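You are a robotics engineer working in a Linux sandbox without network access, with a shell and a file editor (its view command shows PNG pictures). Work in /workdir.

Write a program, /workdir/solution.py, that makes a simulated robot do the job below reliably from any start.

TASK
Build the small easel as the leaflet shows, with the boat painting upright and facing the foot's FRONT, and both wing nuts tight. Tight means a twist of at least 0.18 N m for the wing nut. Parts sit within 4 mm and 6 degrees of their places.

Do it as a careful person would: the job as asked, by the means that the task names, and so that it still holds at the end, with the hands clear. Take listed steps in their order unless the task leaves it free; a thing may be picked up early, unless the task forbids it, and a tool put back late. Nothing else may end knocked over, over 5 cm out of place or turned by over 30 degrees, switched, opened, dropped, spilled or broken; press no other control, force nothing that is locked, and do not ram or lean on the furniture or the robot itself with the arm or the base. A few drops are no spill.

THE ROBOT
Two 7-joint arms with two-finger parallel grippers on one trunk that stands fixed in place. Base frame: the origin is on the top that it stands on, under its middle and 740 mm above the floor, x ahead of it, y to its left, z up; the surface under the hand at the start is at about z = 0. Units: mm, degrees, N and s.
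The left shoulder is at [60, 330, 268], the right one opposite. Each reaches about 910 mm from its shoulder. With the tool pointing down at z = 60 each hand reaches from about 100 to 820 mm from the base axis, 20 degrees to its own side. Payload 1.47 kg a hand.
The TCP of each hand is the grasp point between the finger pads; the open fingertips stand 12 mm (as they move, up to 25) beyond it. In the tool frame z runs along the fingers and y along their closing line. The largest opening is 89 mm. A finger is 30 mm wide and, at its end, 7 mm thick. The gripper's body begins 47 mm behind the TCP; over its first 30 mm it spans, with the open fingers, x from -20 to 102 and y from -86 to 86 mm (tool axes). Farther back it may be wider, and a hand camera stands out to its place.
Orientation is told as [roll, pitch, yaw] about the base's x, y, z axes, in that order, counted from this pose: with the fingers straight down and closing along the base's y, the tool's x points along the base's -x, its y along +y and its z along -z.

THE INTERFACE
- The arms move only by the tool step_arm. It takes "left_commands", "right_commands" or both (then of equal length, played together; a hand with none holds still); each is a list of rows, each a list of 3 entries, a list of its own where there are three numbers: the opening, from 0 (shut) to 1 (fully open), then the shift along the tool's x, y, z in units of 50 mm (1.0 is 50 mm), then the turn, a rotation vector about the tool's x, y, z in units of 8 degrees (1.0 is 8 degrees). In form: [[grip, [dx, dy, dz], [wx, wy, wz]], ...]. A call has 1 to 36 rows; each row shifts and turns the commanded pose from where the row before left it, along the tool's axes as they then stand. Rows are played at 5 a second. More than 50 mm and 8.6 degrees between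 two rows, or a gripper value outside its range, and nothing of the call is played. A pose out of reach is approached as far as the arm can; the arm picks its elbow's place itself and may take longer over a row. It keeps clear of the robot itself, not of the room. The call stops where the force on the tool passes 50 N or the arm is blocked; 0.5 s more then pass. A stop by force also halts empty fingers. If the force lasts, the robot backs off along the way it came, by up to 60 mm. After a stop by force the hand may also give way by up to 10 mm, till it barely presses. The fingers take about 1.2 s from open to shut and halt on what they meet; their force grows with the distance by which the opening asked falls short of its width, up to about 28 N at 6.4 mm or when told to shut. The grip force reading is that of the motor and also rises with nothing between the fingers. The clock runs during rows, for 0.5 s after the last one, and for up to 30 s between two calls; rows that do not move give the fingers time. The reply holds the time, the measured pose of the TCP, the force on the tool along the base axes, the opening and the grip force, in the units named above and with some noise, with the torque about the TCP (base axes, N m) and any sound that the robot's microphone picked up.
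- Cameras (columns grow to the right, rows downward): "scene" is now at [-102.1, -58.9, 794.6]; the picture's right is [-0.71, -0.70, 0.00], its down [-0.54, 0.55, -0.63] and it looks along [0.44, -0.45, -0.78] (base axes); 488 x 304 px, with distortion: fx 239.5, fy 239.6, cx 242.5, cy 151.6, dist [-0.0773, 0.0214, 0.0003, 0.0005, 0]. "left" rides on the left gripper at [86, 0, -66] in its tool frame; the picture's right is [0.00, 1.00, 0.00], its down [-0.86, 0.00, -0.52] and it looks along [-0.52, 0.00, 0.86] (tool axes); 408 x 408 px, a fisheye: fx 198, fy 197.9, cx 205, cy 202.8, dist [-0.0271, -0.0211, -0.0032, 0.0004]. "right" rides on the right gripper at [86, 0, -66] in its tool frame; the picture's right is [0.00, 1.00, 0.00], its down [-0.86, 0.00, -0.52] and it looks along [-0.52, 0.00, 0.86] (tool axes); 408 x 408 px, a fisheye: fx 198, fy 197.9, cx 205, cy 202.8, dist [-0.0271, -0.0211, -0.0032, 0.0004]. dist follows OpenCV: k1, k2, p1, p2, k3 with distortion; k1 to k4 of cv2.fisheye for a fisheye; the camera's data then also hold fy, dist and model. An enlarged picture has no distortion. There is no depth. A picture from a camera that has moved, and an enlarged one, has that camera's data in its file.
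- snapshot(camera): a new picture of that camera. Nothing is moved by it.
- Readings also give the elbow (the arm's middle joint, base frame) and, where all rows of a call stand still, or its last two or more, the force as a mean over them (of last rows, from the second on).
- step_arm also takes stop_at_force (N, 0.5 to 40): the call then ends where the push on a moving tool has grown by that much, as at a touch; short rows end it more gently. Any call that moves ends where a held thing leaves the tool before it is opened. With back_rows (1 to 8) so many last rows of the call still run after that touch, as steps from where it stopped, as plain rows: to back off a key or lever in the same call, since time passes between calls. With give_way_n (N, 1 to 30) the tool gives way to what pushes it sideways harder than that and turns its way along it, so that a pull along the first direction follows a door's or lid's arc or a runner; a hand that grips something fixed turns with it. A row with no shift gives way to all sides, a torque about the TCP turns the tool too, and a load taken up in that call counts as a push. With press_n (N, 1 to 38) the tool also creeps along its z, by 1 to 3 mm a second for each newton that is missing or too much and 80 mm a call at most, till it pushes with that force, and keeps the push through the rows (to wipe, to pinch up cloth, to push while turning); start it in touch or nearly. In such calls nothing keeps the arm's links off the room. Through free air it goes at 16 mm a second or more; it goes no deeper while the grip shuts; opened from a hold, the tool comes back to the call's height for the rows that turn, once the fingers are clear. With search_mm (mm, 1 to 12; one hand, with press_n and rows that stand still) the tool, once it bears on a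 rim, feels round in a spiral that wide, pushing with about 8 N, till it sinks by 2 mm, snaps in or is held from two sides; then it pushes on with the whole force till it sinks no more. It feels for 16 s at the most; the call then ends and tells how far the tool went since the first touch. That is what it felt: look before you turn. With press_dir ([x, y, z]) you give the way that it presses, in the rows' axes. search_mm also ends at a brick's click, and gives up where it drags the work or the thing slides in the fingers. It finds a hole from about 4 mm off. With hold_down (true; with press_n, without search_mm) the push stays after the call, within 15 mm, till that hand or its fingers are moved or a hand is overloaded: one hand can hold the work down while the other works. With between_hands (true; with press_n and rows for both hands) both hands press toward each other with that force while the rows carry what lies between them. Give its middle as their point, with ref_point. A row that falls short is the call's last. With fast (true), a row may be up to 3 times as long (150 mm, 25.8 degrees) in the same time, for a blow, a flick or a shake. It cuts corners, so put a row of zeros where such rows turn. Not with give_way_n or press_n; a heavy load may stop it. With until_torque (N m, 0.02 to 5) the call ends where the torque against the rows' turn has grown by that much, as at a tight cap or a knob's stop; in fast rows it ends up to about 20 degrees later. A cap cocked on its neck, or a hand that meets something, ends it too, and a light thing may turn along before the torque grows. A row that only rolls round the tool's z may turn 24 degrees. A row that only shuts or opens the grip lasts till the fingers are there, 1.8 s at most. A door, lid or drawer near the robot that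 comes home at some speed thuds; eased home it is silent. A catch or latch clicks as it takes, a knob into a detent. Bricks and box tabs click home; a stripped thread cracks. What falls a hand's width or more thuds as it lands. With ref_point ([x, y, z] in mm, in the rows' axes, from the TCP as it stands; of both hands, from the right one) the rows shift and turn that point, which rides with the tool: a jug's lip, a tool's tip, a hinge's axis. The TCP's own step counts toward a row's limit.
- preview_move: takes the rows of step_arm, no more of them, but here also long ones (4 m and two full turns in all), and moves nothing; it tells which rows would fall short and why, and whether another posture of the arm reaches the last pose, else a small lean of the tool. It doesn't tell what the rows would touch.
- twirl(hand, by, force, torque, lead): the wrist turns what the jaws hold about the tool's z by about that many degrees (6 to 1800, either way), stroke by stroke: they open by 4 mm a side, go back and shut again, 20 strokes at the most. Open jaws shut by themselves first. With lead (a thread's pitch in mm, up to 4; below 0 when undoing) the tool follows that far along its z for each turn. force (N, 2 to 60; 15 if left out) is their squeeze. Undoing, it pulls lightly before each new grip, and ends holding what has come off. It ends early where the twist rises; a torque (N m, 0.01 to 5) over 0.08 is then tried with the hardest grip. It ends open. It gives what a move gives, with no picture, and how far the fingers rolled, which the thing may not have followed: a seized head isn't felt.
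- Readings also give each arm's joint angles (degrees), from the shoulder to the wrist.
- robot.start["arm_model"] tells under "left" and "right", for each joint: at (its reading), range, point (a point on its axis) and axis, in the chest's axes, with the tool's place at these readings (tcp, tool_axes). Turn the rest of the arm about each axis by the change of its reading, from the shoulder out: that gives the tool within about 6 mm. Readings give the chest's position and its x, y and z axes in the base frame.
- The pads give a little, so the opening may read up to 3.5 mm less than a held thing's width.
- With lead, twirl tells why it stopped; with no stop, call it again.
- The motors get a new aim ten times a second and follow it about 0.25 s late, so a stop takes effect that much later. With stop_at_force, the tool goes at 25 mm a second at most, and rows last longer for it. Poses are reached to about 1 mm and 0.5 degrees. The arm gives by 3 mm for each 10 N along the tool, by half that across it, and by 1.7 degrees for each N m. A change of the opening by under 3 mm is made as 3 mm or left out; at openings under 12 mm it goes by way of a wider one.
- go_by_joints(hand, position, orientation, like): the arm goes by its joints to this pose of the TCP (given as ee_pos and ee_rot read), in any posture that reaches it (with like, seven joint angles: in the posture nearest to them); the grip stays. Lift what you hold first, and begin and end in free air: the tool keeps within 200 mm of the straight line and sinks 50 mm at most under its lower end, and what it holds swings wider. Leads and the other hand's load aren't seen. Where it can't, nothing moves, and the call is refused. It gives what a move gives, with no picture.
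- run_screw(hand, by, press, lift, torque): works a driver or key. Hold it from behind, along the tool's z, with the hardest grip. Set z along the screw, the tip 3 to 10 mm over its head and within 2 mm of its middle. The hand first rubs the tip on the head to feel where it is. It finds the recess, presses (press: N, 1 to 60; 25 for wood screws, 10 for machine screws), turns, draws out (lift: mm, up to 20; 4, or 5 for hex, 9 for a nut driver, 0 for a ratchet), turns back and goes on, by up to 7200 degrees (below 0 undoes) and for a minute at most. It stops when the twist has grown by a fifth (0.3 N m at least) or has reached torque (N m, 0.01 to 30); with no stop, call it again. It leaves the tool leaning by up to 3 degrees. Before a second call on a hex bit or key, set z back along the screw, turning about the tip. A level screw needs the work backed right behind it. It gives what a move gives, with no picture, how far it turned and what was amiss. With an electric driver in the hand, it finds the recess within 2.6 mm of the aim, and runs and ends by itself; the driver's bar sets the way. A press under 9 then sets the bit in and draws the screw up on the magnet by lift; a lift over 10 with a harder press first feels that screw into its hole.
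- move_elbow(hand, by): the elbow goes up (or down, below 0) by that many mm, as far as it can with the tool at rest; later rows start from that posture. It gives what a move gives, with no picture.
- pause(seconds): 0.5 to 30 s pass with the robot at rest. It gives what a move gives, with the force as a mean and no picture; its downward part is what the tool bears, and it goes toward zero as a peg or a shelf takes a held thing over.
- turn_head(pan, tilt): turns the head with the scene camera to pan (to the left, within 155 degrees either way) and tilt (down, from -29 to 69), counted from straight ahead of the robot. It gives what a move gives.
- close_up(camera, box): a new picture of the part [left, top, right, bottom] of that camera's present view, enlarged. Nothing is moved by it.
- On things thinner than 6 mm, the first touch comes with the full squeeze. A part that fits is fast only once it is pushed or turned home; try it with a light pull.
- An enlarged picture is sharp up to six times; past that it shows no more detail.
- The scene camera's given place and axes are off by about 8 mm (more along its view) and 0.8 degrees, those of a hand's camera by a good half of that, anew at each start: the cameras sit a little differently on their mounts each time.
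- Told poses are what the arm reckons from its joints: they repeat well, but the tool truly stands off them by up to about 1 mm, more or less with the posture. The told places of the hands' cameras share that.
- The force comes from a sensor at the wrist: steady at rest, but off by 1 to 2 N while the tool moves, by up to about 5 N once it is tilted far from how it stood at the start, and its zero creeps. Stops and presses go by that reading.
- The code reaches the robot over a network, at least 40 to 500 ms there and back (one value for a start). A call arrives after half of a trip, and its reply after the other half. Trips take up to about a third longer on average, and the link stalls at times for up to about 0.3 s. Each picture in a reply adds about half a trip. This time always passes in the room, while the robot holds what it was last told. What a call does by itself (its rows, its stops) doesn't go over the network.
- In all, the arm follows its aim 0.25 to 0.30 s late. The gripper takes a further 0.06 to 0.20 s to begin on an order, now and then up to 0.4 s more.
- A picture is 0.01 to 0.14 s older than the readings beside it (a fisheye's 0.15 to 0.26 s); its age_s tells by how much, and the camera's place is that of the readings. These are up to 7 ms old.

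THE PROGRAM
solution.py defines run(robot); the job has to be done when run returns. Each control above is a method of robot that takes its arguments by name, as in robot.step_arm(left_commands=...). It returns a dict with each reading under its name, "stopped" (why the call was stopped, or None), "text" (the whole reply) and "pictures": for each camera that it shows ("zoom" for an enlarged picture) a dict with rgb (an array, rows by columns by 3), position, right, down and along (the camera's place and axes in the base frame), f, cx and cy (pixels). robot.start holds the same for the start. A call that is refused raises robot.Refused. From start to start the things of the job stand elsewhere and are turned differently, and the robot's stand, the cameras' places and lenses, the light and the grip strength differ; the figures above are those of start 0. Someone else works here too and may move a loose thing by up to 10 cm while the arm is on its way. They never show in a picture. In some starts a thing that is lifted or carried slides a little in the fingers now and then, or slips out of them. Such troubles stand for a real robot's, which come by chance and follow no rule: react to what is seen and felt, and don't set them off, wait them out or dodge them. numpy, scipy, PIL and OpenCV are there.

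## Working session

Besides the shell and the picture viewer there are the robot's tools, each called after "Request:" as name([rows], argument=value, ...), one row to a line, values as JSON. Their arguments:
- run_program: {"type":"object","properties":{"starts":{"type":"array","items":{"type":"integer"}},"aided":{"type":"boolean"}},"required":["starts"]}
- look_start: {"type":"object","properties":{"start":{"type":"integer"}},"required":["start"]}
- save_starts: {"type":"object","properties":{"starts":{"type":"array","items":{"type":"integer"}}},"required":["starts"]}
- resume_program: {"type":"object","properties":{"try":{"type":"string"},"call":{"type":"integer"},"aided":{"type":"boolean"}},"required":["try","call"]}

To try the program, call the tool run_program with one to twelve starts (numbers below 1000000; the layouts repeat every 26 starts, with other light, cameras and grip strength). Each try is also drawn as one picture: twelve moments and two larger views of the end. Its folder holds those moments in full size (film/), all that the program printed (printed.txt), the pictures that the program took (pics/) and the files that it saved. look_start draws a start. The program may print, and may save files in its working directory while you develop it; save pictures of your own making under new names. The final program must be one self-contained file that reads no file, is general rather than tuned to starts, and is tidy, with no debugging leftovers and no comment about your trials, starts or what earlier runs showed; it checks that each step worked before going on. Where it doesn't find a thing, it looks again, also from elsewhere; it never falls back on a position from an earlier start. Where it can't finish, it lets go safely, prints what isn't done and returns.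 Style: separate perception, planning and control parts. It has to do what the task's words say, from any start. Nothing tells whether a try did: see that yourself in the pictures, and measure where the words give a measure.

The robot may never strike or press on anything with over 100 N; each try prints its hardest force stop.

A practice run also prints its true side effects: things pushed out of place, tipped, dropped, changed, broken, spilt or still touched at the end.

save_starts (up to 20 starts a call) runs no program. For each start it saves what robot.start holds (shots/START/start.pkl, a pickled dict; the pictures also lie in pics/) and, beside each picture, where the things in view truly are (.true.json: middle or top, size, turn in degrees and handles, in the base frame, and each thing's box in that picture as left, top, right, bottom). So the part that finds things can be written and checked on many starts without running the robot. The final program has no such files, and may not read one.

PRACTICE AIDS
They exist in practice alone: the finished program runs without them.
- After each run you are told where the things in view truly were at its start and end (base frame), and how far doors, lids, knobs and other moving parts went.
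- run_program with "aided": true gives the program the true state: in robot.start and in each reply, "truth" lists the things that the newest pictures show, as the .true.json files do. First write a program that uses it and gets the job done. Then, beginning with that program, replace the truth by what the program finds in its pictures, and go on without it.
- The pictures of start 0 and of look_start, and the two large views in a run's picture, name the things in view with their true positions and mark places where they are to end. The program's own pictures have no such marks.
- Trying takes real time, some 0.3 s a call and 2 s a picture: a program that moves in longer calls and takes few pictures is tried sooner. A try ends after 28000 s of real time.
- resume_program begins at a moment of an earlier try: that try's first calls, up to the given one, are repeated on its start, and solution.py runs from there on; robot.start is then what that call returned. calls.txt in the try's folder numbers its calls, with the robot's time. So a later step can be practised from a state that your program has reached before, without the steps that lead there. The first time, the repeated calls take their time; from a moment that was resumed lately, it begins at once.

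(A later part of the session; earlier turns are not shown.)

```bash
cd /workdir/dev; cat src/a_geometry.py src/b_shapes.py src/c_catalogue.py
```

```text
import functools
import itertools
from dataclasses import dataclass, field, replace

import cv2
import numpy as np
from scipy.optimize import least_squares
from scipy.sparse.csgraph import dijkstra
from scipy.spatial import ConvexHull
from scipy.spatial.transform import Rotation

# ======================================================================================
# Geometry. Poses are 4 x 4 matrices; lengths are in mm and angles in degrees.
# ======================================================================================

X, Y, Z = np.eye(3)
TOOL_DOWN = np.diag([-1.0, 1.0, -1.0])


def unit(v):
    v = np.asarray(v, float)
    return v / (np.linalg.norm(v, axis=-1, keepdims=True) + 1e-12)


def pose(place=(0, 0, 0), axes=None):
    T = np.eye(4)
    T[:3, 3] = place
    if axes is not None:
        T[:3, :3] = axes
    return T


def shift(x=0.0, y=0.0, z=0.0):
    return pose((x, y, z))


def turn(axis, degrees=1.0):
    return pose(axes=Rotation.from_rotvec(np.asarray(axis, float) * degrees, degrees=True).as_matrix())


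def inverse(T):
    return pose(-T[:3, :3].T @ T[:3, 3], T[:3, :3].T)


def apply(T, points):
    return np.asarray(points, float) @ T[:3, :3].T + T[:3, 3]


def rotation_vector(T):
    return Rotation.from_matrix(T[:3, :3]).as_rotvec(degrees=True)


def twist_pose(twist):
    """The pose for a small motion given as three shifts and a rotation vector."""
    return pose(twist[:3], turn(twist[3:])[:3, :3])


def pose_twist(T):
    return np.r_[T[:3, 3], rotation_vector(T)]


def apart(A, B):
    """The distance and the angle between two poses."""
    return np.linalg.norm(A[:3, 3] - B[:3, 3]), np.linalg.norm(rotation_vector(inverse(A) @ B))


def between(A, B, share):
    place = A[:3, 3] + share * (B[:3, 3] - A[:3, 3])
    return pose(place, (A @ turn(rotation_vector(inverse(A) @ B), share))[:3, :3])


def bearing(v):
    return np.degrees(np.arctan2(v[1], v[0]))


def box(x0, x1, y0, y1, z0, z1):
    return np.array([sorted((x0, x1)), sorted((y0, y1)), sorted((z0, z1))], float)


def box_corners(b):
    return np.array(list(itertools.product(*b)))


def both_sides(*boxes):
    """The boxes and their mirror images about x = 0."""
    return list(boxes) + [box(*-b[0], *b[1], *b[2]) for b in boxes]


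def ring(radius, z, x=0.0, y=0.0, count=16):
    a = np.arange(count) * 2 * np.pi / count
    return np.c_[x + radius * np.cos(a), y + radius * np.sin(a), np.full(count, z)]


# ======================================================================================
# Shapes: what the things look like and how much room they take
# ======================================================================================

@dataclass
class Boxes:
    """Rounded boxes, each with a frame, half sizes and a radius by which it is swollen."""

    frames: np.ndarray
    halves: np.ndarray
    radii: np.ndarray

    @classmethod
    def of(cls, boxes, frame=np.eye(4), radius=0.0):
        boxes = np.reshape(boxes, (-1, 3, 2))
        frames = np.reshape([frame @ pose(middle) for middle in boxes.mean(2)], (-1, 4, 4))
        return cls(frames, (boxes[..., 1] - boxes[..., 0]) / 2, np.full(len(boxes), float(radius)))

    def __add__(self, other):
        return Boxes(*(np.concatenate(pair) for pair in zip(vars(self).values(), vars(other).values())))

    def __getitem__(self, rows):
        return Boxes(*(values[rows] for values in vars(self).values()))

    def at(self, poses, swell=0.0):
        """A copy of the boxes at each of the poses."""
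        poses = np.reshape(poses, (-1, 1, 4, 4))
        return Boxes((poses @ self.frames).reshape(-1, 4, 4), np.tile(self.halves, (len(poses), 1)),
                     np.tile(self.radii + swell, len(poses)))

    def gaps(self, other, horizon=40.0):
        """For each box the least distance to any of the others, by the test of separating axes."""
        offsets = np.einsum('mnk,nkj->mnj', self.frames[:, None, :3, 3] - other.frames[:, :3, 3], other.frames[:, :3, :3])
        rough = np.linalg.norm(np.maximum(np.abs(offsets) - other.halves, 0), axis=2) - other.radii
        mine, theirs = np.nonzero(rough < horizon + (np.linalg.norm(self.halves, axis=1) + self.radii)[:, None])
        a, b, t = other.halves[theirs], self.halves[mine], offsets[mine, theirs]
        R = other.frames[theirs, :3, :3].transpose(0, 2, 1) @ self.frames[mine, :3, :3]
        size = np.abs(R)
        by_first = np.abs(t) - a - np.einsum('kij,kj->ki', size, b)
        by_second = np.abs(np.einsum('ki,kij->kj', t, R)) - b - np.einsum('ki,kij->kj', a, size)
        u, v = [1, 2, 0], [2, 0, 1]
        by_edges = (np.abs(t[:, v, None] * R[:, u] - t[:, u, None] * R[:, v])
                    - a[:, u, None] * size[:, v] - a[:, v, None] * size[:, u]
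                    - b[:, None, u] * size[:, :, v] - b[:, None, v] * size[:, :, u])
        by_edges = np.where(size < 0.999, by_edges / np.sqrt(np.maximum(1 - R * R, 1e-6)), -np.inf)
        found = np.c_[by_first, by_second, by_edges.reshape(-1, 9)].max(1) - self.radii[mine] - other.radii[theirs]
        least = np.full(len(self.radii), horizon)
        np.minimum.at(least, mine, found)
        return least


def capsules(starts, ends, radius):
    along = unit(ends - starts)
    across = unit(np.cross(along, [0.3, 0.5, 0.81]))
    frames = np.tile(np.eye(4), (len(starts), 1, 1))
    frames[:, :3] = np.stack([across, np.cross(along, across), along, (starts + ends) / 2], -1)
    return Boxes(frames, np.outer(np.linalg.norm(ends - starts, axis=1) / 2, Z), np.full(len(starts), float(radius)))


class Shape:
    """Convex solids, with points along their edges for matching against pictures.

    A row of `edges` holds a point, its tangent, the normals of the two faces that meet
    there, its kind, and whether it is of a warm colour, as `warm` stood when it was added.
    """

    RIDGE, GROOVE, ROUND, PRINT = range(4)

    def __init__(self, spacing=2.5, warm=True):
        self.spacing, self.warm = spacing, warm
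        self.edges = np.zeros((0, 14))
        self.solids = []
        self.planes = []
        self.boxes = Boxes.of([])

    def add_solid(self, corners, frame=np.eye(4)):
        self.boxes += Boxes.of(np.c_[np.min(corners, 0), np.max(corners, 0)], frame)
        corners = apply(frame, corners)
        self.solids.append(corners)
        self.planes.append(np.unique(ConvexHull(corners).equations.round(5), axis=0))
        return self

    def add_line(self, a, b, first, second, kind=RIDGE):
        a, b = np.asarray(a, float), np.asarray(b, float)
        length = np.linalg.norm(b - a)
        count = int(np.clip(length / self.spacing, min(length / 1.5, 6), 45))
        if length > 2.5:
            inset = min(1.5, length / 4) / length
            points = a + np.linspace(inset, 1 - inset, count)[:, None] * (b - a)
            rest = np.r_[unit(b - a), unit(first), unit(second), kind, self.warm and kind != self.PRINT]
            self.edges = np.vstack([self.edges, np.c_[points, np.tile(rest, (count, 1))]])
        return self

    def add_blocks(self, blocks, holes=()):
        """The union of the boxes in `blocks`, less the boxes in `holes`."""
        cuts = [np.unique([b[k] for b in list(blocks) + list(holes)]) for k in range(3)]
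        middles = np.stack(np.meshgrid(*[(c[1:] + c[:-1]) / 2 for c in cuts], indexing='ij'), -1)

        def within(boxes):
            return sum(((middles > b[:, 0]) & (middles < b[:, 1])).all(-1) for b in boxes) > 0

        filled = np.pad(within(blocks) & ~np.bool_(within(holes)), 1)
        for k in range(3):
            i, j = (k + 1) % 3, (k + 2) % 3
            cells = filled.transpose(i, j, k)
            for a, b in itertools.product(range(len(cuts[i])), range(len(cuts[j]))):
                around = [tuple(cells[a:a + 2, b:b + 2, c + 1].ravel()) for c in range(len(cuts[k]) - 1)]
                for quarters, run in itertools.groupby(enumerate(around), key=lambda item: item[1]):
                    if sum(quarters) % 2:
                        run = [c for c, _ in run]
                        ridge = sum(quarters) == 1
                        odd = quarters.index(ridge)
                        sign = 1 if ridge else -1
                        ends = np.zeros((2, 3))
                        ends[:, i], ends[:, j], ends[:, k] = cuts[i][a], cuts[j][b], cuts[k][[run[0], run[-1] + 1]]
                        self.add_line(*ends, np.eye(3)[i] * sign * (1 - odd // 2 * 2),
                                      np.eye(3)[j] * sign * (1 - odd % 2 * 2), self.RIDGE if ridge else self.GROOVE)
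        for b in blocks:
            self.add_solid(box_corners(b))
        return self

    def add_circle(self, radius, z, facing, outward=1, x=0.0, y=0.0):
        """The rim where a level face (facing up: 1, down: -1) meets a round wall."""
        count = int(np.clip(radius * 5, 16, 48))
        radial = ring(1, 0, count=count)
        rows = np.c_[ring(radius, z, x, y, count), np.cross(Z, radial), np.tile(Z * facing, (count, 1)),
                     radial * outward, np.tile([self.RIDGE, self.warm], (count, 1))]
        self.edges = np.vstack([self.edges, rows])
        return self

    def add_cylinder(self, radius, z0, z1, rims=(-1, 1), solid=True):
        sides = ring(1, 0, count=24)
        half = turn(Z, 7.5)
        for side in sides:
            self.add_line(side * radius + Z * z0, side * radius + Z * z1,
                          apply(half, side), apply(inverse(half), side), self.ROUND)
        for facing in rims:
            self.add_circle(radius, z1 if facing > 0 else z0, facing)
        return self.add_solid(np.vstack([ring(radius, z, count=12) for z in (z0, z1)])) if solid else self

    def add_hull(self, corners):
        hull = ConvexHull(corners)
        normals = hull.equations[:, :3]
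        for face, neighbours in enumerate(hull.neighbors):
            for k, other in enumerate(neighbours):
                if other > face and normals[face] @ normals[other] < 0.99:
                    self.add_line(*hull.points[np.delete(hull.simplices[face], k)], normals[face], normals[other])
        return self.add_solid(corners)

    def add_print(self, corners, normal):
        for a, b in zip(corners, np.roll(corners, -1, 0)):
            self.add_line(a, b, normal, normal, self.PRINT)
        return self

    def drop_edges(self, unwanted):
        self.edges = self.edges[~unwanted(*self.edges[:, :3].T)]
        return self

    @property
    def corners(self):
        return np.vstack(self.solids)

    @property
    def middle(self):
        return (self.corners.min(0) + self.corners.max(0)) / 2

    def hides(self, points, eye):
        """Which of the points lie behind a solid as seen from the eye (all in the shape's frame)."""
        hidden = np.zeros(len(points), bool)
        rays = eye - points
        for planes in self.planes:
            height = points @ planes[:, :3].T + planes[:, 3] + 0.15
            rate = rays @ planes[:, :3].T
            crossing = -height / np.where(np.abs(rate) < 1e-9, 1e-9, rate)
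            enter = np.where(rate < -1e-9, crossing, 0).max(1)
            leave = np.where(rate > -1e-9, crossing, 1).min(1)
            hidden |= enter < leave
        return hidden


# ======================================================================================
# The catalogue. A part's frame is that of the built easel: x right, y back, z up.
# ======================================================================================

CAMERA = pose((86, 0, -66), np.c_[Y, unit([-0.8565, 0, -0.5162]), unit([-0.5162, 0, 0.8565])])
WIDEST = 88.8


def fingertip_depth(opening):
    """How far the fingertips stand beyond the TCP; they swing on links 55 mm long."""
    return np.sqrt(55 ** 2 - (opening / 2 - 8.9) ** 2) - 30


@functools.lru_cache(maxsize=None)
def hand_shape(opening):
    tip, pad = fingertip_depth(opening), opening / 2
    hand = Shape()
    for side in (1, -1):
        hand.add_solid(box_corners(box(-16, 16, side * pad, side * (pad + 7), tip - 48, tip)))
        hand.add_solid(box_corners(box(-16, 16, side * pad, side * (pad + 13), tip - 48, tip - 12)))
        hand.add_solid(box_corners(box(-16, 16, side * (pad + 4), side * (pad + 19), tip - 54, tip - 36)))
        hand.add_solid(box_corners(box(-8, 8, side * (pad + 10), side * (56 + 0.35 * opening), -85, tip - 45)))
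    return hand.add_solid(box_corners(box(-26, 26, -54, 54, -80, -44)))


@functools.lru_cache(maxsize=None)
def hand_boxes(opening):
    """The room that the fingers, the gripper's body, its camera and the wrist take."""
    body = [box(-35, 35, -54, 54, -180, -80), box(-62, -35, -18, 18, -120, -78),
            box(70, 106, -14, 14, -100, -58), box(30, 80, -4.5, 4.5, -126, -80)]
    return hand_shape(opening).boxes + Boxes.of(body) + Boxes.of([box(-10, 10, -10, 10, -270, -200)], radius=34)


@dataclass
class Grasp:
    """The tool's pose in the part's frame, the part's width between the pads, and how poor a hold it is."""

    tool: np.ndarray
    width: float
    cost: float
    closes: bool = True


def pinches(points, across, width, leans, depths, cost=0.0, asides=(0,)):
    """Grasps that close along `across` on each point, the better ones first in each list.

    The tool points down, but for its lean about the closing line, which raises the camera.
    The fingertips end a depth beyond the point, and their middle lies aside of it.
    """
    grasps = []
    for (a, point), (b, lean), (c, depth), (d, aside), side in itertools.product(
            *map(enumerate, (points, leans, depths, asides)), (1, -1)):
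        closing = side * unit(across)
        down = -Z if abs(closing[2]) < 0.5 else Y
        tool = pose(point, np.c_[np.cross(closing, down), closing, down]) @ turn(Y, lean)
        grasps.append(Grasp(tool @ shift(x=aside, z=depth - fingertip_depth(width)), width, cost + a + b + c + d))
    return grasps


def by_a_corner(x, y, z, width, lean, corner, cost):
    """Grasps that close along x and lean toward y or -y, with the fingertips' lower (1) or upper (-1) corner at the point."""
    return [grasp for side, sense in itertools.product((1, -1), (1, -1))
            for grasp in pinches([(x, side * y, z)], X, width, [sense * lean], [0], cost, [16 * sense * corner])
            if grasp.tool[1, 2] * side > 0]


def along_x(offsets, y, z):
    return [(x, y, z) for x in offsets]


@dataclass(eq=False)
class Kind:
    """A kind of thing."""

    name: str
    shape: Shape
    rests: list = field(default_factory=lambda: [np.eye(4)])    # turns in which it can lie, the usual one first
    twins: list = field(default_factory=lambda: [np.eye(4)])    # turns that leave it the same
    places: list = field(default_factory=list)                  # its poses in the foot's frame
    grasps: list = field(default_factory=list)                  # for building it in
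    carries: list = field(default_factory=list)                 # further grasps, for moving it on the table
    pulls: list = field(default_factory=list)                   # grasps and hooks for pulling it over the table
    travel: float = 0.0                                         # how far above its place it is free of the easel
    stand_off: float = 0.0                                      # how far in front of that it waits
    play: tuple = (0.6, 0.6)                                    # how widely to feel for its place, along tool x and y

    def waiting(self, target):
        """The pose in which it waits before it is lowered to the target."""
        return shift(z=self.travel + 22) @ target @ shift(y=-self.stand_off)

    def resting(self, x, y, yaw, rest=0):
        """The pose in which it lies on the table with its middle over (x, y)."""
        turned = turn(Z, yaw) @ self.rests[rest] @ pose(-self.shape.middle)
        return shift(x, y, -apply(turned, self.shape.corners)[:, 2].min()) @ turned


HALF_TURN = [np.eye(4), turn(Z, 180)]
ON_FACE, ON_BACK, UPSIDE_DOWN = turn(X, 90), turn(X, -90), turn(X, 180)
SPAN, UPRIGHT_Y = 70, -5
LEANS = (0, 15, -15, 30, -30)


def make_foot():
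    shape = Shape().add_blocks(
        both_sides(box(54, 86, -85, 85, 0, 28), box(54, 86, -45, -21, 28, 44)) + [box(-54, 54, -70.5, -45, 7, 28)],
        both_sides(box(61.8, 78.2, -12.2, 2.2, 6, 28), box(54, 86, 46.5, 63.5, 15.5, 28)))
    shape.add_print(np.array([[-30, -67, 28], [30, -67, 28], [30, -49, 28], [-30, -49, 28]]), Z)
    return Kind('foot', shape, pulls=[grasp for x, lean in itertools.product((-SPAN, SPAN), (20, 35, 50))
                                      for grasp in by_a_corner(x, -80, 4, 32, lean, 1, lean / 20)])


def make_rail():
    shape = Shape().add_blocks([box(-86, 86, -8, 8, 12, 26), box(-53.5, 53.5, -8, 8, 0, 12)])
    return Kind('back rail', shape, [np.eye(4), ON_FACE, UPSIDE_DOWN], HALF_TURN, [shift(0, 55, 3.5)],
                pinches(along_x((0, 20, -20), 0, 14), Y, 16, LEANS, (10, 5, 0)),
                pinches(along_x((45, -45, 70, -70), 0, 18), Y, 16, LEANS, (8,), 4), travel=28, play=(0.3, 0.45))


def make_upright():
    shape = Shape().add_blocks([box(-14, 14, -7, 7, 22, 38)])
    shape.add_hull(np.vstack([box_corners(box(-8, 8, -7, 7, 1.5, 22)), box_corners(box(-6.6, 6.6, -5.6, 5.6, 0, 1))]))
    shape.add_hull(np.vstack([box_corners(box(-10, 10, -7, 7, 38, 210.5)), box_corners(box(-7, 7, -4, 4, 211, 214))]))
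    shape.drop_edges(lambda x, y, z: np.isin(z, (22, 38)) & (np.abs(x) < 10) & (np.abs(y) < 7))
    shape.warm = False
    shape.add_cylinder(3, 214, 237, rims=(1,)).add_circle(2.05, 238, 1)

    def by_the_shaft(leans):
        points = [(0, 0, z) for z in (100, 120, 80, 140, 160)]
        depths = (5 - 16 * np.abs(np.cos(np.radians(leans)))) / np.abs(np.sin(np.radians(leans)))
        return sum((pinches(points, X, 20, [lean], [depth], cost) for cost, (lean, depth) in enumerate(zip(leans, depths))), [])

    return Kind('upright', shape, [ON_BACK], HALF_TURN, [shift(x, UPRIGHT_Y, 6) for x in (-SPAN, SPAN)],
                by_the_shaft((-55, -45, -65, -75, -90)), by_the_shaft((-90, 90, 110, -110, 70)), travel=22, play=(1.4, 0.7))


def make_ledge():
    shape = Shape().add_blocks([box(-135, 135, -27, 27, 0, 12)], both_sides(box(59.3, 80.7, 5.3, 20.7, 0, 12)))
    shape.add_hull(np.vstack([box_corners(box(-85, 85, -19.5, -13.5, 12, 18)), box_corners(box(-85, 85, -17, -16, 19, 21))]))
    for x in (-113, 113):
        shape.add_circle(15.5, 12, 1, -1, x, -3)

    def across(offsets, leans):
        return [grasp for x, lean in itertools.product(offsets, leans)
                for grasp in pinches(along_x((x, -x), 0, 6), Y, 54, [lean], [4 - abs(lean) / 3.6], x / 40 + abs(lean) / 15)]

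    hooks = [replace(grasp, closes=False) for x, lean in itertools.product((0, 25, -25, 50, -50), (30, 42, 54))
             for grasp in by_a_corner(x, 32 + 9 * np.tan(np.radians(lean)), 3, 66, lean, 1, lean / 20 + abs(x) / 25)]
    astride = pinches([(0, 0, 6)], Y, 54, (0,), (4.5,), asides=(17,))
    return Kind('ledge', shape, places=[shift(0, -18, 44)], grasps=astride + pinches([(0, -16.5, 12.6)], Y, 6, (0,), (0,), 3),
                carries=across((0, 25), LEANS), pulls=hooks + across((60, 110), LEANS), travel=200)


def make_painting():
    shape = Shape(warm=False).add_blocks([box(-80, 80, -8, 8, 0, 120)])
    grasps = pinches(along_x((0, 15, -15, 30, -30), 0, 110), Y, 16, (0, -10, 10, -20, 20, -30, 30), (12, 6))
    return Kind('painting', shape, [np.eye(4), ON_BACK, ON_FACE], places=[shift(0, -21.5, 56)], grasps=grasps,
                travel=12, stand_off=28, play=(0.2, 0.9))


def make_clamp():
    shape = Shape().add_blocks([box(-95, 95, -23, 23, 8, 22), box(-40, 40, -21, -17, 0, 8), box(-40, 40, 2, 6, 0, 8)],
                               both_sides(box(59.3, 80.7, 1.3, 16.7, 8, 22)))
    return Kind('canvas clamp', shape, [shift(), UPSIDE_DOWN], places=[shift(0, -14, 168)],
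                grasps=pinches(along_x((0, 15, -15), 0, 15), Y, 46, LEANS, (10, 5)),
                carries=pinches(along_x((45, -45, 75, -75), 0, 15), Y, 46, LEANS, (7,), 4), travel=76)


def make_head_rail():
    shape = Shape().add_blocks([box(-92, 92, -12, 12, 0, 12)])
    for x in (-SPAN, SPAN):
        shape.add_circle(4, 12, 1, -1, x).add_circle(4, 0, -1, -1, x)
    return Kind('head rail', shape, [np.eye(4), ON_FACE], HALF_TURN, [shift(0, UPRIGHT_Y, 221)],
                pinches(along_x((0, 20, -20), 0, 6), Y, 24, LEANS, (4.5, 0, -4)),
                pinches(along_x((45, -45, 75, -75), 0, 6), Y, 24, LEANS, (4.5, 0), 4), travel=24)


def make_nut():
    shape = Shape(1.2).add_cylinder(8.5, 0, 10).add_circle(3.1, 10, 1, -1).add_circle(3.1, 0, -1, -1)
    wing = [(6.5, 10.2), (8, 3), (12, 3.1), (18.9, 13.3), (18.3, 21), (12.2, 21)]
    for side in (1, -1):
        shape.add_hull([(side * x, y, z) for x, z in wing for y in (-2, 2)])
    by_the_tips = [grasp for lean, z, cost in ((90, 35, 0), (80, 33, 0), (72, 32, 1), (45, 22.5, 2), (38, 21, 2))
                   for grasp in by_a_corner(0, 6, z, 37.5, lean, -1, cost)]
    return Kind('wing nut', shape, [np.eye(4), ON_FACE], HALF_TURN, [shift(x, UPRIGHT_Y, 238.5) for x in (-SPAN, SPAN)],
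                pinches([(0, 0, 11.7)], Y, 4, (0,), (0,)), by_the_tips, travel=6)


def make_cup():
    shape = Shape(warm=False).add_cylinder(18.5, 14, 32).add_cylinder(15, 0, 14, rims=(-1,)).add_circle(16, 32, 1, -1)
    rounds = [turn(Z, angle) for angle in range(0, 360, 20)]

    def all_round(leans, depths):
        return sum((pinches([(0, 0, 24)], apply(T, Y), 37, leans, depths) for T in rounds[:9]), [])

    return Kind('dipper cup', shape, twins=rounds, places=[shift(x, -21, 42) for x in (-113, 113)],
                grasps=all_round((-30, -40, -20, 30, 40, 55), (2, -2)), carries=all_round((0,), (10,)), travel=14)


def make_holder():
    return Kind('holder', Shape().add_blocks([box(-60, 60, -30, 30, 0, 7), box(-60, 60, 9.5, 20, 7, 29),
                                              box(-60, 60, -20, -9.5, 7, 29)]), twins=HALF_TURN)


BOARD = shift(0, -96.5, 2) @ turn(X, -30)


def make_leaflet():
    shape = Shape(warm=False).add_solid(box_corners(box(-210, 210, 0, 110, 0, 160)), BOARD)
    shape.add_solid(box_corners(box(-210, 210, 0, 45, 160, 305)), BOARD)
    return Kind('leaflet', shape.add_solid(box_corners(box(-210, 210, 0, 97, 0, 100))))


FOOT, RAIL, UPRIGHT, LEDGE, PAINTING = make_foot(), make_rail(), make_upright(), make_ledge(), make_painting()
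CLAMP, HEAD_RAIL, NUT, CUP = make_clamp(), make_head_rail(), make_nut(), make_cup()
HOLDER, LEAFLET = make_holder(), make_leaflet()
LEAFLET_STEPS = [RAIL, UPRIGHT, UPRIGHT, LEDGE, PAINTING, CLAMP, HEAD_RAIL, NUT, NUT, CUP, CUP]


@dataclass(eq=False)
class Thing:
    """A thing as last seen; `doubt` is how many mm its pose may be off, `place` where it was built in."""

    kind: Kind
    pose: np.ndarray
    doubt: float = 1.0
    place: np.ndarray = None

    @property
    def middle(self):
        return apply(self.pose, self.kind.shape.middle)


class Scene(list):
    """The things on the table."""

    def of_kind(self, kind):
        return [thing for thing in self if thing.kind is kind]

    def loose(self, kind):
        return [thing for thing in self.of_kind(kind) if thing.place is None]

    def built(self, kind):
        return [thing for thing in self.of_kind(kind) if thing.place is not None]

    @property
    def foot(self):
        return self.of_kind(FOOT)[0]

    def free_places(self, kind):
        return [place for place in kind.places if not any(thing.place is place for thing in self)]

    def steps_left(self):
        return [kind for kind in dict.fromkeys(LEAFLET_STEPS) for _ in self.free_places(kind)]

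    def with_riders(self, thing):
        """The thing and whatever moves along with it."""
        return [other for other in self if other is thing or (thing.kind is FOOT and other.place is not None)]

    def move(self, thing, T):
        motion = T @ inverse(thing.pose)
        for other in self.with_riders(thing):
            other.pose = motion @ other.pose

    def copy(self):
        return Scene(replace(thing) for thing in self)

    def around(self, *things):
        """The (shape, pose) pairs of all but these things."""
        return [(other.kind.shape, other.pose) for other in self if other not in things]
```

```bash
cd /workdir/dev; cat src/d_vision.py src/f_kinematics.py
```

```text
# ======================================================================================
# Perception, part 1: pictures, and fitting shapes to their edges
# ======================================================================================

class View:
    """A picture with its camera. `mount` is how the camera truly sits against its told pose."""

    def __init__(self, picture, mount=None, blockers=()):
        self.picture = picture
        self.rgb = picture['rgb']
        self.told = pose(picture['position'], np.c_[picture['right'], picture['down'], picture['along']])
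        self.mount = np.eye(4) if mount is None else mount
        self.blockers = list(blockers)
        self.size = np.array(self.rgb.shape[1::-1])
        self.smooth = cv2.GaussianBlur(self.rgb.astype(np.float32), (0, 0), 0.7)

    @property
    def camera(self):
        return self.told @ self.mount

    def pixels(self, local):
        """Where points, given in the camera's frame, lie in the picture."""
        p = self.picture
        x, y, z = np.moveaxis(local, -1, 0)
        if p.get('model') == 'fisheye':
            r = np.hypot(x, y) + 1e-9
            t = np.minimum(np.arctan2(r, z), 1.3)
            gain = t * np.polyval(np.r_[p['dist'][::-1], 1], t * t) / r
        else:
            gain = 1 / np.maximum(z, 1e-3)
            if 'dist' in p:
                r2 = np.minimum((x * x + y * y) * gain * gain, 2.5)
                gain = gain * (1 + p['dist'][0] * r2 + p['dist'][1] * r2 * r2)
        return np.stack([p['f'] * x * gain + p['cx'], p.get('fy', p['f']) * y * gain + p['cy']], -1)

    def project(self, points):
        return self.pixels(apply(inverse(self.camera), points))

    def within(self, pixels, border=3):
        inside = ((pixels > border) & (pixels < self.size - 1 - border)).all(-1)
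        if self.picture.get('model') == 'fisheye':
            inside &= np.linalg.norm(pixels - self.size / 2, axis=-1) < self.size[0] / 2 - 6 - border
        return inside

    def clear(self, points, things=()):
        """Which points are hidden neither by the gripper nor by the (shape, pose) pairs."""
        seen = np.ones(len(points), bool)
        for shape, T in self.blockers + list(things):
            back = inverse(T)
            seen[seen] = ~shape.hides(apply(back, points[seen]), apply(back, self.camera[:3, 3]))
        return seen

    def sample(self, pixels):
        flat = np.clip(pixels, -9, 9999).astype(np.float32).reshape(len(pixels), -1, 2)
        values = cv2.remap(self.smooth, flat[..., 0], flat[..., 1], cv2.INTER_LINEAR, borderMode=cv2.BORDER_REPLICATE)
        return values.reshape(pixels.shape[:-1] + (3,))


def tones(rgb):
    """Lightness, red against blue, and green against both, on a scale that the exposure does not change."""
    return np.log(rgb + 12) @ np.array([[1 / 3, 1, -0.5], [1 / 3, 0, 1], [1 / 3, -1, -0.5]], np.float32)


def warmth(tone):
    """From 0 to 1, how much a colour is that of wood or brass and not that of the grey table."""
    return np.clip((tone[..., 1] - 0.24) / 0.24, 0, 1)


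class EdgeScan:
    """The edges of a shape that a view should show, with the picture's contrast across each."""

    STEPS = 2

    def __init__(self, view, shape, T, pivot, reach, others=()):
        edges = shape.edges
        to_camera = inverse(view.camera) @ T
        eye = inverse(to_camera)[:3, 3]
        sight = unit(eye - edges[:, :3])
        first, second = np.sum(edges[:, 6:9] * sight, 1), np.sum(edges[:, 9:12] * sight, 1)
        kind = edges[:, 12]
        outline = (first * second < 0) & (kind != Shape.GROOVE)
        keep = np.where(outline, (np.maximum(first, second) > 0.06) | (kind == Shape.ROUND),
                        (np.minimum(first, second) > 0) & (kind != Shape.ROUND))
        keep &= np.abs(np.sum(edges[:, 3:6] * sight, 1)) < 0.97
        local = apply(to_camera, edges[:, :3])
        keep &= (local[:, 2] > 5) & view.within(view.pixels(local))
        keep[keep] = ~shape.hides(edges[keep, :3], eye)
        keep[keep] = view.clear(apply(T, edges[keep, :3]), others)
        self.view, self.count = view, int(keep.sum())
        if not self.count:
            return
        edges, local, self.outline = edges[keep], local[keep], outline[keep]
        self.points, self.pixels = edges[:, :3], view.pixels(local)
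        slope = np.stack([view.pixels(local + 0.01 * axis) - self.pixels for axis in np.eye(3)], -1) / 0.01
        along = unit(np.einsum('nij,nj->ni', slope, edges[:, 3:6] @ to_camera[:3, :3].T))
        normals = np.c_[-along[:, 1], along[:, 0]]
        across = np.einsum('ni,nij->nj', normals, slope)
        outward = np.sum(across * ((edges[:, 6:9] + edges[:, 9:12]) @ to_camera[:3, :3].T), 1)
        flip = np.where(outward < 0, -1.0, 1.0)[:, None]
        self.normals, self.scale = normals * flip, np.linalg.norm(across, axis=1)
        across = unit(across * flip) @ (inverse(pivot) @ view.camera)[:3, :3].T
        self.jacobian = np.c_[across, np.radians(np.cross(apply(inverse(pivot) @ T, self.points), across))]
        self._read(along, int(np.clip(np.ceil(reach * np.median(self.scale)), 3, 70)))
        self.warm = edges[:, 13] > 0
        sides = np.where(self.outline[:, None], self.inner, np.minimum(self.inner, self.outer))
        self.contrast *= np.where(self.warm[:, None], 0.15 + 0.85 * sides, 1)

    def _read(self, along, half):
        k = self.STEPS
        offsets = np.arange(-(half + 2) * k, (half + 2) * k + 1) / k
        lines = self.pixels[:, None] + offsets[:, None] * self.normals[:, None]
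        colours = sum(self.view.sample(lines + side * along[:, None]) for side in (-1.5, 0, 1.5)) / 3
        profile = tones(colours)
        self.steepness = np.linalg.norm(colours[:, 3 * k:-k] - colours[:, k:-3 * k], axis=2)
        self.offsets = offsets[2 * k:-2 * k]
        self.inner, self.outer = warmth(profile[:, :-4 * k]), warmth(profile[:, 4 * k:])
        change = profile[:, 3 * k:-k] - profile[:, k:-3 * k]
        self.contrast = np.linalg.norm(change, axis=2) * self.view.within(lines[:, 2 * k:-2 * k], 1)

    def votes(self, twists, blur):
        """How well the picture bears out each small motion of the shape."""
        merit = np.clip((self.contrast - 0.02) / 0.16, 0, 1)
        merit += 0.7 * (self.outline & self.warm)[:, None] * np.clip(self.inner - self.outer, 0, 1)
        width = max(blur * np.median(self.scale) * self.STEPS, 1)
        merit = cv2.dilate(merit.astype(np.float32), np.ones((1, int(width) | 1), np.uint8))
        merit = cv2.GaussianBlur(merit, (int(4 * width) | 1, 1), 0.7 * width)
        merit[:, [0, -1]] = 0
        moved = (twists @ (self.jacobian * self.scale[:, None] * self.STEPS).T).round().astype(int)
        columns = np.clip(moved + merit.shape[1] // 2, 0, merit.shape[1] - 1)
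        return merit[np.arange(self.count), columns].sum(1)

    def nearest(self, spread):
        """For each point the likeliest edge: how many mm off it lies, and how far to trust it."""
        c = self.contrast
        peak = np.zeros_like(c, bool)
        peak[:, 1:-1] = (c[:, 1:-1] >= c[:, :-2]) & (c[:, 1:-1] > c[:, 2:])
        width = np.maximum(spread * self.scale, 1.2)[:, None]
        merit = peak * np.clip(c - 0.02, 0, 0.25) * np.exp(-0.5 * (self.offsets / width) ** 2)
        rows, best = np.arange(self.count), np.clip(merit.argmax(1), 2, c.shape[1] - 3)
        trust = np.clip((c[rows, best] - 0.025) / 0.07, 0, 1) * (merit.max(1) > 1e-4)
        best += np.argmax([self.steepness[rows, best + d] for d in (-1, 0, 1)], 0) - 1
        before, at, after = (self.steepness[rows, best + d] for d in (-1, 0, 1))
        fine = np.clip(0.5 * (before - after) / np.minimum(before - 2 * at + after, -1e-9), -1, 1)
        return (self.offsets[best] + fine / self.STEPS) / self.scale, trust


@dataclass
class Fit:
    """A fitted pose; `support` is the share of the outline in view that the pictures bear out, `merit` how sharply."""

    pose: np.ndarray
    support: float = 0.0
    merit: float = 0.0
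    points: int = 0
    information: np.ndarray = None


def fit_shape(shape, guess, views, spread, pivot=None, others=()):
    """Fit a shape's pose to the views.

    `spread` tells how far off the guess may be: three shifts and three turns in the axes of
    `pivot`, which is by default the shape's middle with the base's axes.
    """
    pivot = pose(apply(guess, shape.middle)) if pivot is None else pivot
    spread = np.asarray(spread, float)
    size = np.linalg.norm(apply(inverse(pivot) @ guess, shape.corners), axis=1).max()
    sway = np.hypot(spread[:3].max(), np.radians(spread[3:].max()) * size * 0.7)
    twist = np.zeros(6)
    chance = np.random.default_rng(0)

    def scans(reach):
        moved = pivot @ twist_pose(twist)
        found = [EdgeScan(view, shape, moved @ inverse(pivot) @ guess, pose(moved[:3, 3], pivot[:3, :3]), reach, others)
                 for view in views]
        return [scan for scan in found if scan.count]

    share = 1.0
    while sway * share > 0.5:
        trials = chance.normal(size=(700, 6)) * spread * share
        trials[0] = 0
        found = scans(3 * sway * share)
        if not found:
            return Fit(guess)
        votes = sum(scan.votes(trials, 0.22 * sway * share) for scan in found) / sum(scan.count for scan in found)
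        twist += trials[np.argmax(votes - 0.003 * np.sum(((twist + trials) / spread) ** 2, 1))]
        share *= 0.45
    for width in (1.2, 0.8, 0.6, 0.45, 0.45):
        found = scans(2.5 * width)
        if not found:
            return Fit(guess)
        misses, trust = np.concatenate([scan.nearest(width) for scan in found], 1)
        scale, outline, jacobian = (np.concatenate([getattr(scan, name) for scan in found])
                                    for name in ('scale', 'outline', 'jacobian'))
        noise = np.hypot(0.5, 0.9 / scale)
        weight = trust / (1 + (misses / np.maximum(width, 0.8 / scale)) ** 2) ** 2 / noise ** 2 * min(1, 100 / len(scale))
        # Blur makes a whole outline look wider or narrower, which must not be taken for distance.
        swell = 0.4 * outline / scale
        shared = weight * swell / np.sqrt(1 + weight @ swell ** 2)
        weighted = jacobian.T * weight - np.outer(jacobian.T @ shared, shared)
        information = weighted @ jacobian
        twist += np.linalg.solve(information + np.diag(spread ** -2), weighted @ misses - twist / spread ** 2)
    agrees = (np.abs(misses) < np.maximum(0.7, 1.2 / scale)) & (trust > 0.2)
    return Fit(pivot @ twist_pose(twist) @ inverse(pivot) @ guess,
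               agrees[outline].sum() / max(outline.sum(), 12), np.mean(trust / (1 + (2 * misses / noise) ** 2)),
               int(agrees.sum()), information)


def calibrate(shape, guess, groups):
    """How the hand's camera sits on its mount, from groups of views of one thing; and the thing's pose."""
    pivot = pose(apply(guess, shape.middle))
    arm_error = np.diag([0.3] * 3 + [0.1] * 3) ** 2
    state = np.zeros(12)

    def unpack(values):
        return twist_pose(values[:6]), pivot @ twist_pose(values[6:]) @ inverse(pivot) @ guess

    def misses(values):
        mount, T = unpack(values)
        parts = [values[:6] / [4, 4, 4, 0.6, 0.6, 0.6], [(T[2, 3] / 0.7)], T[2, :2] / 0.003]
        for view, fit, weight in fits:
            seen = view.camera @ inverse(view.told @ mount) @ T
            parts.append(weight @ pose_twist(inverse(pivot) @ seen @ inverse(fit.pose) @ pivot))
        return np.concatenate(parts)

    for spread in ([7, 7, 5, 0.6, 0.6, 2], [2, 2, 2, 0.5, 0.5, 0.5], [0.9, 0.9, 0.9, 0.3, 0.3, 0.3]):
        mount, T = unpack(state)
        fits = []
        for views in groups:
            for view in views:
                view.mount = mount
            fit = fit_shape(shape, T, views, spread, pivot)
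            if fit.support > 0.55:
                doubt = np.linalg.inv(fit.information + 1e-3 * np.eye(6)) + arm_error
                fits.append((views[0], fit, np.linalg.cholesky(np.linalg.inv(doubt)).T))
        state = least_squares(misses, state, loss='soft_l1').x
    print('calib', len(fits), state.round(2), np.abs(misses(state)[9:]).reshape(-1, 6).max(1).round(1), [round(f.support, 2) for _, f, _ in fits])  # DEV
    return unpack(state) if len(fits) >= 3 else None


# ======================================================================================
# Planning, part 1: the arm's kinematics
# ======================================================================================

class Chain:
    """Forward and inverse kinematics of one arm, for many postures at once."""

    def __init__(self, readings, hand):
        model = readings['arm_model'][hand]
        chest = pose(readings['chest position'], np.array(readings['chest axes']).T)
        self.reference = np.array(model['at'], float)
        self.limits = np.array(model['range'], float)
        self.points = apply(chest, model['point'])
        self.axes = unit(np.array(model['axis']) @ chest[:3, :3].T)
        tool_axes = Rotation.from_matrix(np.array(model['tool_axes']).T).as_matrix()
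        self.tool = chest @ pose(model['tcp'], tool_axes)
        self.skew = np.array([np.cross(np.eye(3), axis) for axis in self.axes])
        self.shoulder = self.points[1]
        self.side = np.sign(self.axes[0, 2])

    def forward(self, postures):
        """The tool's poses, and each joint's place and axis."""
        angles = np.radians(np.atleast_2d(postures) - self.reference)
        count = len(angles)
        R, t = np.tile(np.eye(3), (count, 1, 1)), np.zeros((count, 3))
        places, axes = np.empty((2, count, 7, 3))
        for k, (point, skew) in enumerate(zip(self.points, self.skew)):
            places[:, k], axes[:, k] = R @ point + t, R @ self.axes[k]
            a = angles[:, k, None, None]
            R = R @ (np.eye(3) + np.sin(a) * skew + (1 - np.cos(a)) * (skew @ skew))
            t = places[:, k] - R @ point
        tools = np.tile(np.eye(4), (count, 1, 1))
        tools[:, :3, :3], tools[:, :3, 3] = R @ self.tool[:3, :3], R @ self.tool[:3, 3] + t
        return tools, places, axes

    def solve(self, goals, seeds, rounds=40):
        """Postures near the seeds that reach the goals, the third joint kept; and which ones do."""
        q = np.atleast_2d(seeds).astype(float)
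        goals = np.broadcast_to(goals, (len(q), 4, 4))
        error = np.zeros((len(q), 6))
        busy = np.arange(len(q))
        for _ in range(rounds):
            tools, places, axes = self.forward(q[busy])
            twist = Rotation.from_matrix(goals[busy, :3, :3] @ tools[:, :3, :3].transpose(0, 2, 1)).as_rotvec()
            error[busy] = np.c_[(goals[busy, :3, 3] - tools[:, :3, 3]) / 300, twist]
            J = np.concatenate([np.cross(axes, tools[:, None, :3, 3] - places) / 300, axes], 2)
            J[:, 2] = 0
            size = np.linalg.norm(error[busy], axis=1)
            damping = (1e-4 + 0.05 * size ** 2)[:, None, None] * np.eye(6)
            step = J @ np.linalg.solve(J.transpose(0, 2, 1) @ J + damping, error[busy, :, None])
            q[busy] += np.degrees(np.clip(step[..., 0], -0.5, 0.5))
            busy = busy[size > 1e-4]
            if not len(busy):
                break
        return q, np.linalg.norm(error, axis=1) < 1e-3

    def links(self, postures):
        """The room that the links take; their housings and struts stand out to one side."""
        _, places, axes = self.forward(postures)
        shoulder, elbow, wrist = places[:, 1], places[:, 3], places[:, 5]
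        upper, fore = (axes[:, k] * np.sign(np.sum(axes[:, k] * way, 1))[:, None]
                       for k, way in ((2, elbow - shoulder), (4, wrist - elbow)))
        inward = axes * self.side
        waist, knee, strut = shoulder + 135 * upper, wrist - 245 * fore, -68 * inward[:, 3]
        links = [(shoulder, shoulder + 75 * inward[:, 1]), (waist, waist - 60 * inward[:, 1]), (waist, shoulder + 250 * upper),
                 (elbow, elbow + strut), (elbow + strut, knee + strut), (knee + strut, knee), (knee, wrist),
                 (wrist - 110 * fore, wrist - 42 * inward[:, 5])]
        return capsules(*(np.concatenate(ends) for ends in zip(*links)), 48)

    def roll_sense(self, posture):
        """1 if the last joint's reading rises as the tool turns about its z, else -1."""
        tools, _, axes = self.forward(posture)
        return np.sign(axes[0, 6] @ tools[0, :3, 2])

    def slack(self, postures):
        """How far each posture is from the nearest joint limit, the elbow's aside."""
        return np.delete(np.minimum(postures - self.limits[:, 0], self.limits[:, 1] - postures), 3, -1).min(-1)

    def seeds(self, goals, swivel=0.0):
        """Rough elbow-up postures for the goals, with the wrist bent either way."""
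        goals = np.reshape(goals, (-1, 4, 4))
        wrists = goals[:, :3, 3] - 247 * goals[:, :3, 2] - self.shoulder
        side = self.side
        q = np.tile([0.0, 10, swivel, 100, 0, 60, 0], (len(goals), 1))
        q[:, 0] = side * np.degrees(np.arctan2(wrists[:, 1], wrists[:, 0])) - swivel
        span = np.clip(np.linalg.norm(wrists, axis=1), 150, 635)
        q[:, 3] = 157 - 2 * np.degrees(np.arcsin(span / 650)) + 46
        q[:, 1] = 100 - np.degrees(np.arcsin(np.clip(wrists[:, 2] / span, -1, 1))) - 0.55 * q[:, 3]
        _, _, axes = self.forward(q)
        forearm, hinge, aim = side * axes[:, 4], axes[:, 5], goals[:, :3, 2]
        q[:, 4] = side * np.degrees(np.arctan2(np.sum(aim * hinge, 1), np.sum(aim * np.cross(hinge, forearm), 1)))
        q[:, 5] = np.degrees(np.arccos(np.clip(np.sum(aim * forearm, 1), -1, 1)))
        other = q.copy()
        other[:, 4] -= 180 * np.where(q[:, 4] > 0, 1, -1)
        other[:, 5] *= -1
        q = np.stack([q, other], 1).reshape(-1, 7)
        left = self.forward(q)[0][:, :3, :3].transpose(0, 2, 1) @ np.repeat(goals[:, :3, :3], 2, 0)
        q[:, 6] = side * np.degrees(np.arctan2(left[:, 1, 0], left[:, 0, 0]))
        return q

    def postures(self, goals, swivel=0.0):
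        """For each goal two postures, and which of them reach it."""
        goals = np.reshape(goals, (-1, 4, 4))
        q, reached = self.solve(np.repeat(goals, 2, 0), self.seeds(goals, swivel))
        return ((q + 180) % 360 - 180).reshape(-1, 2, 7), reached.reshape(-1, 2)
```

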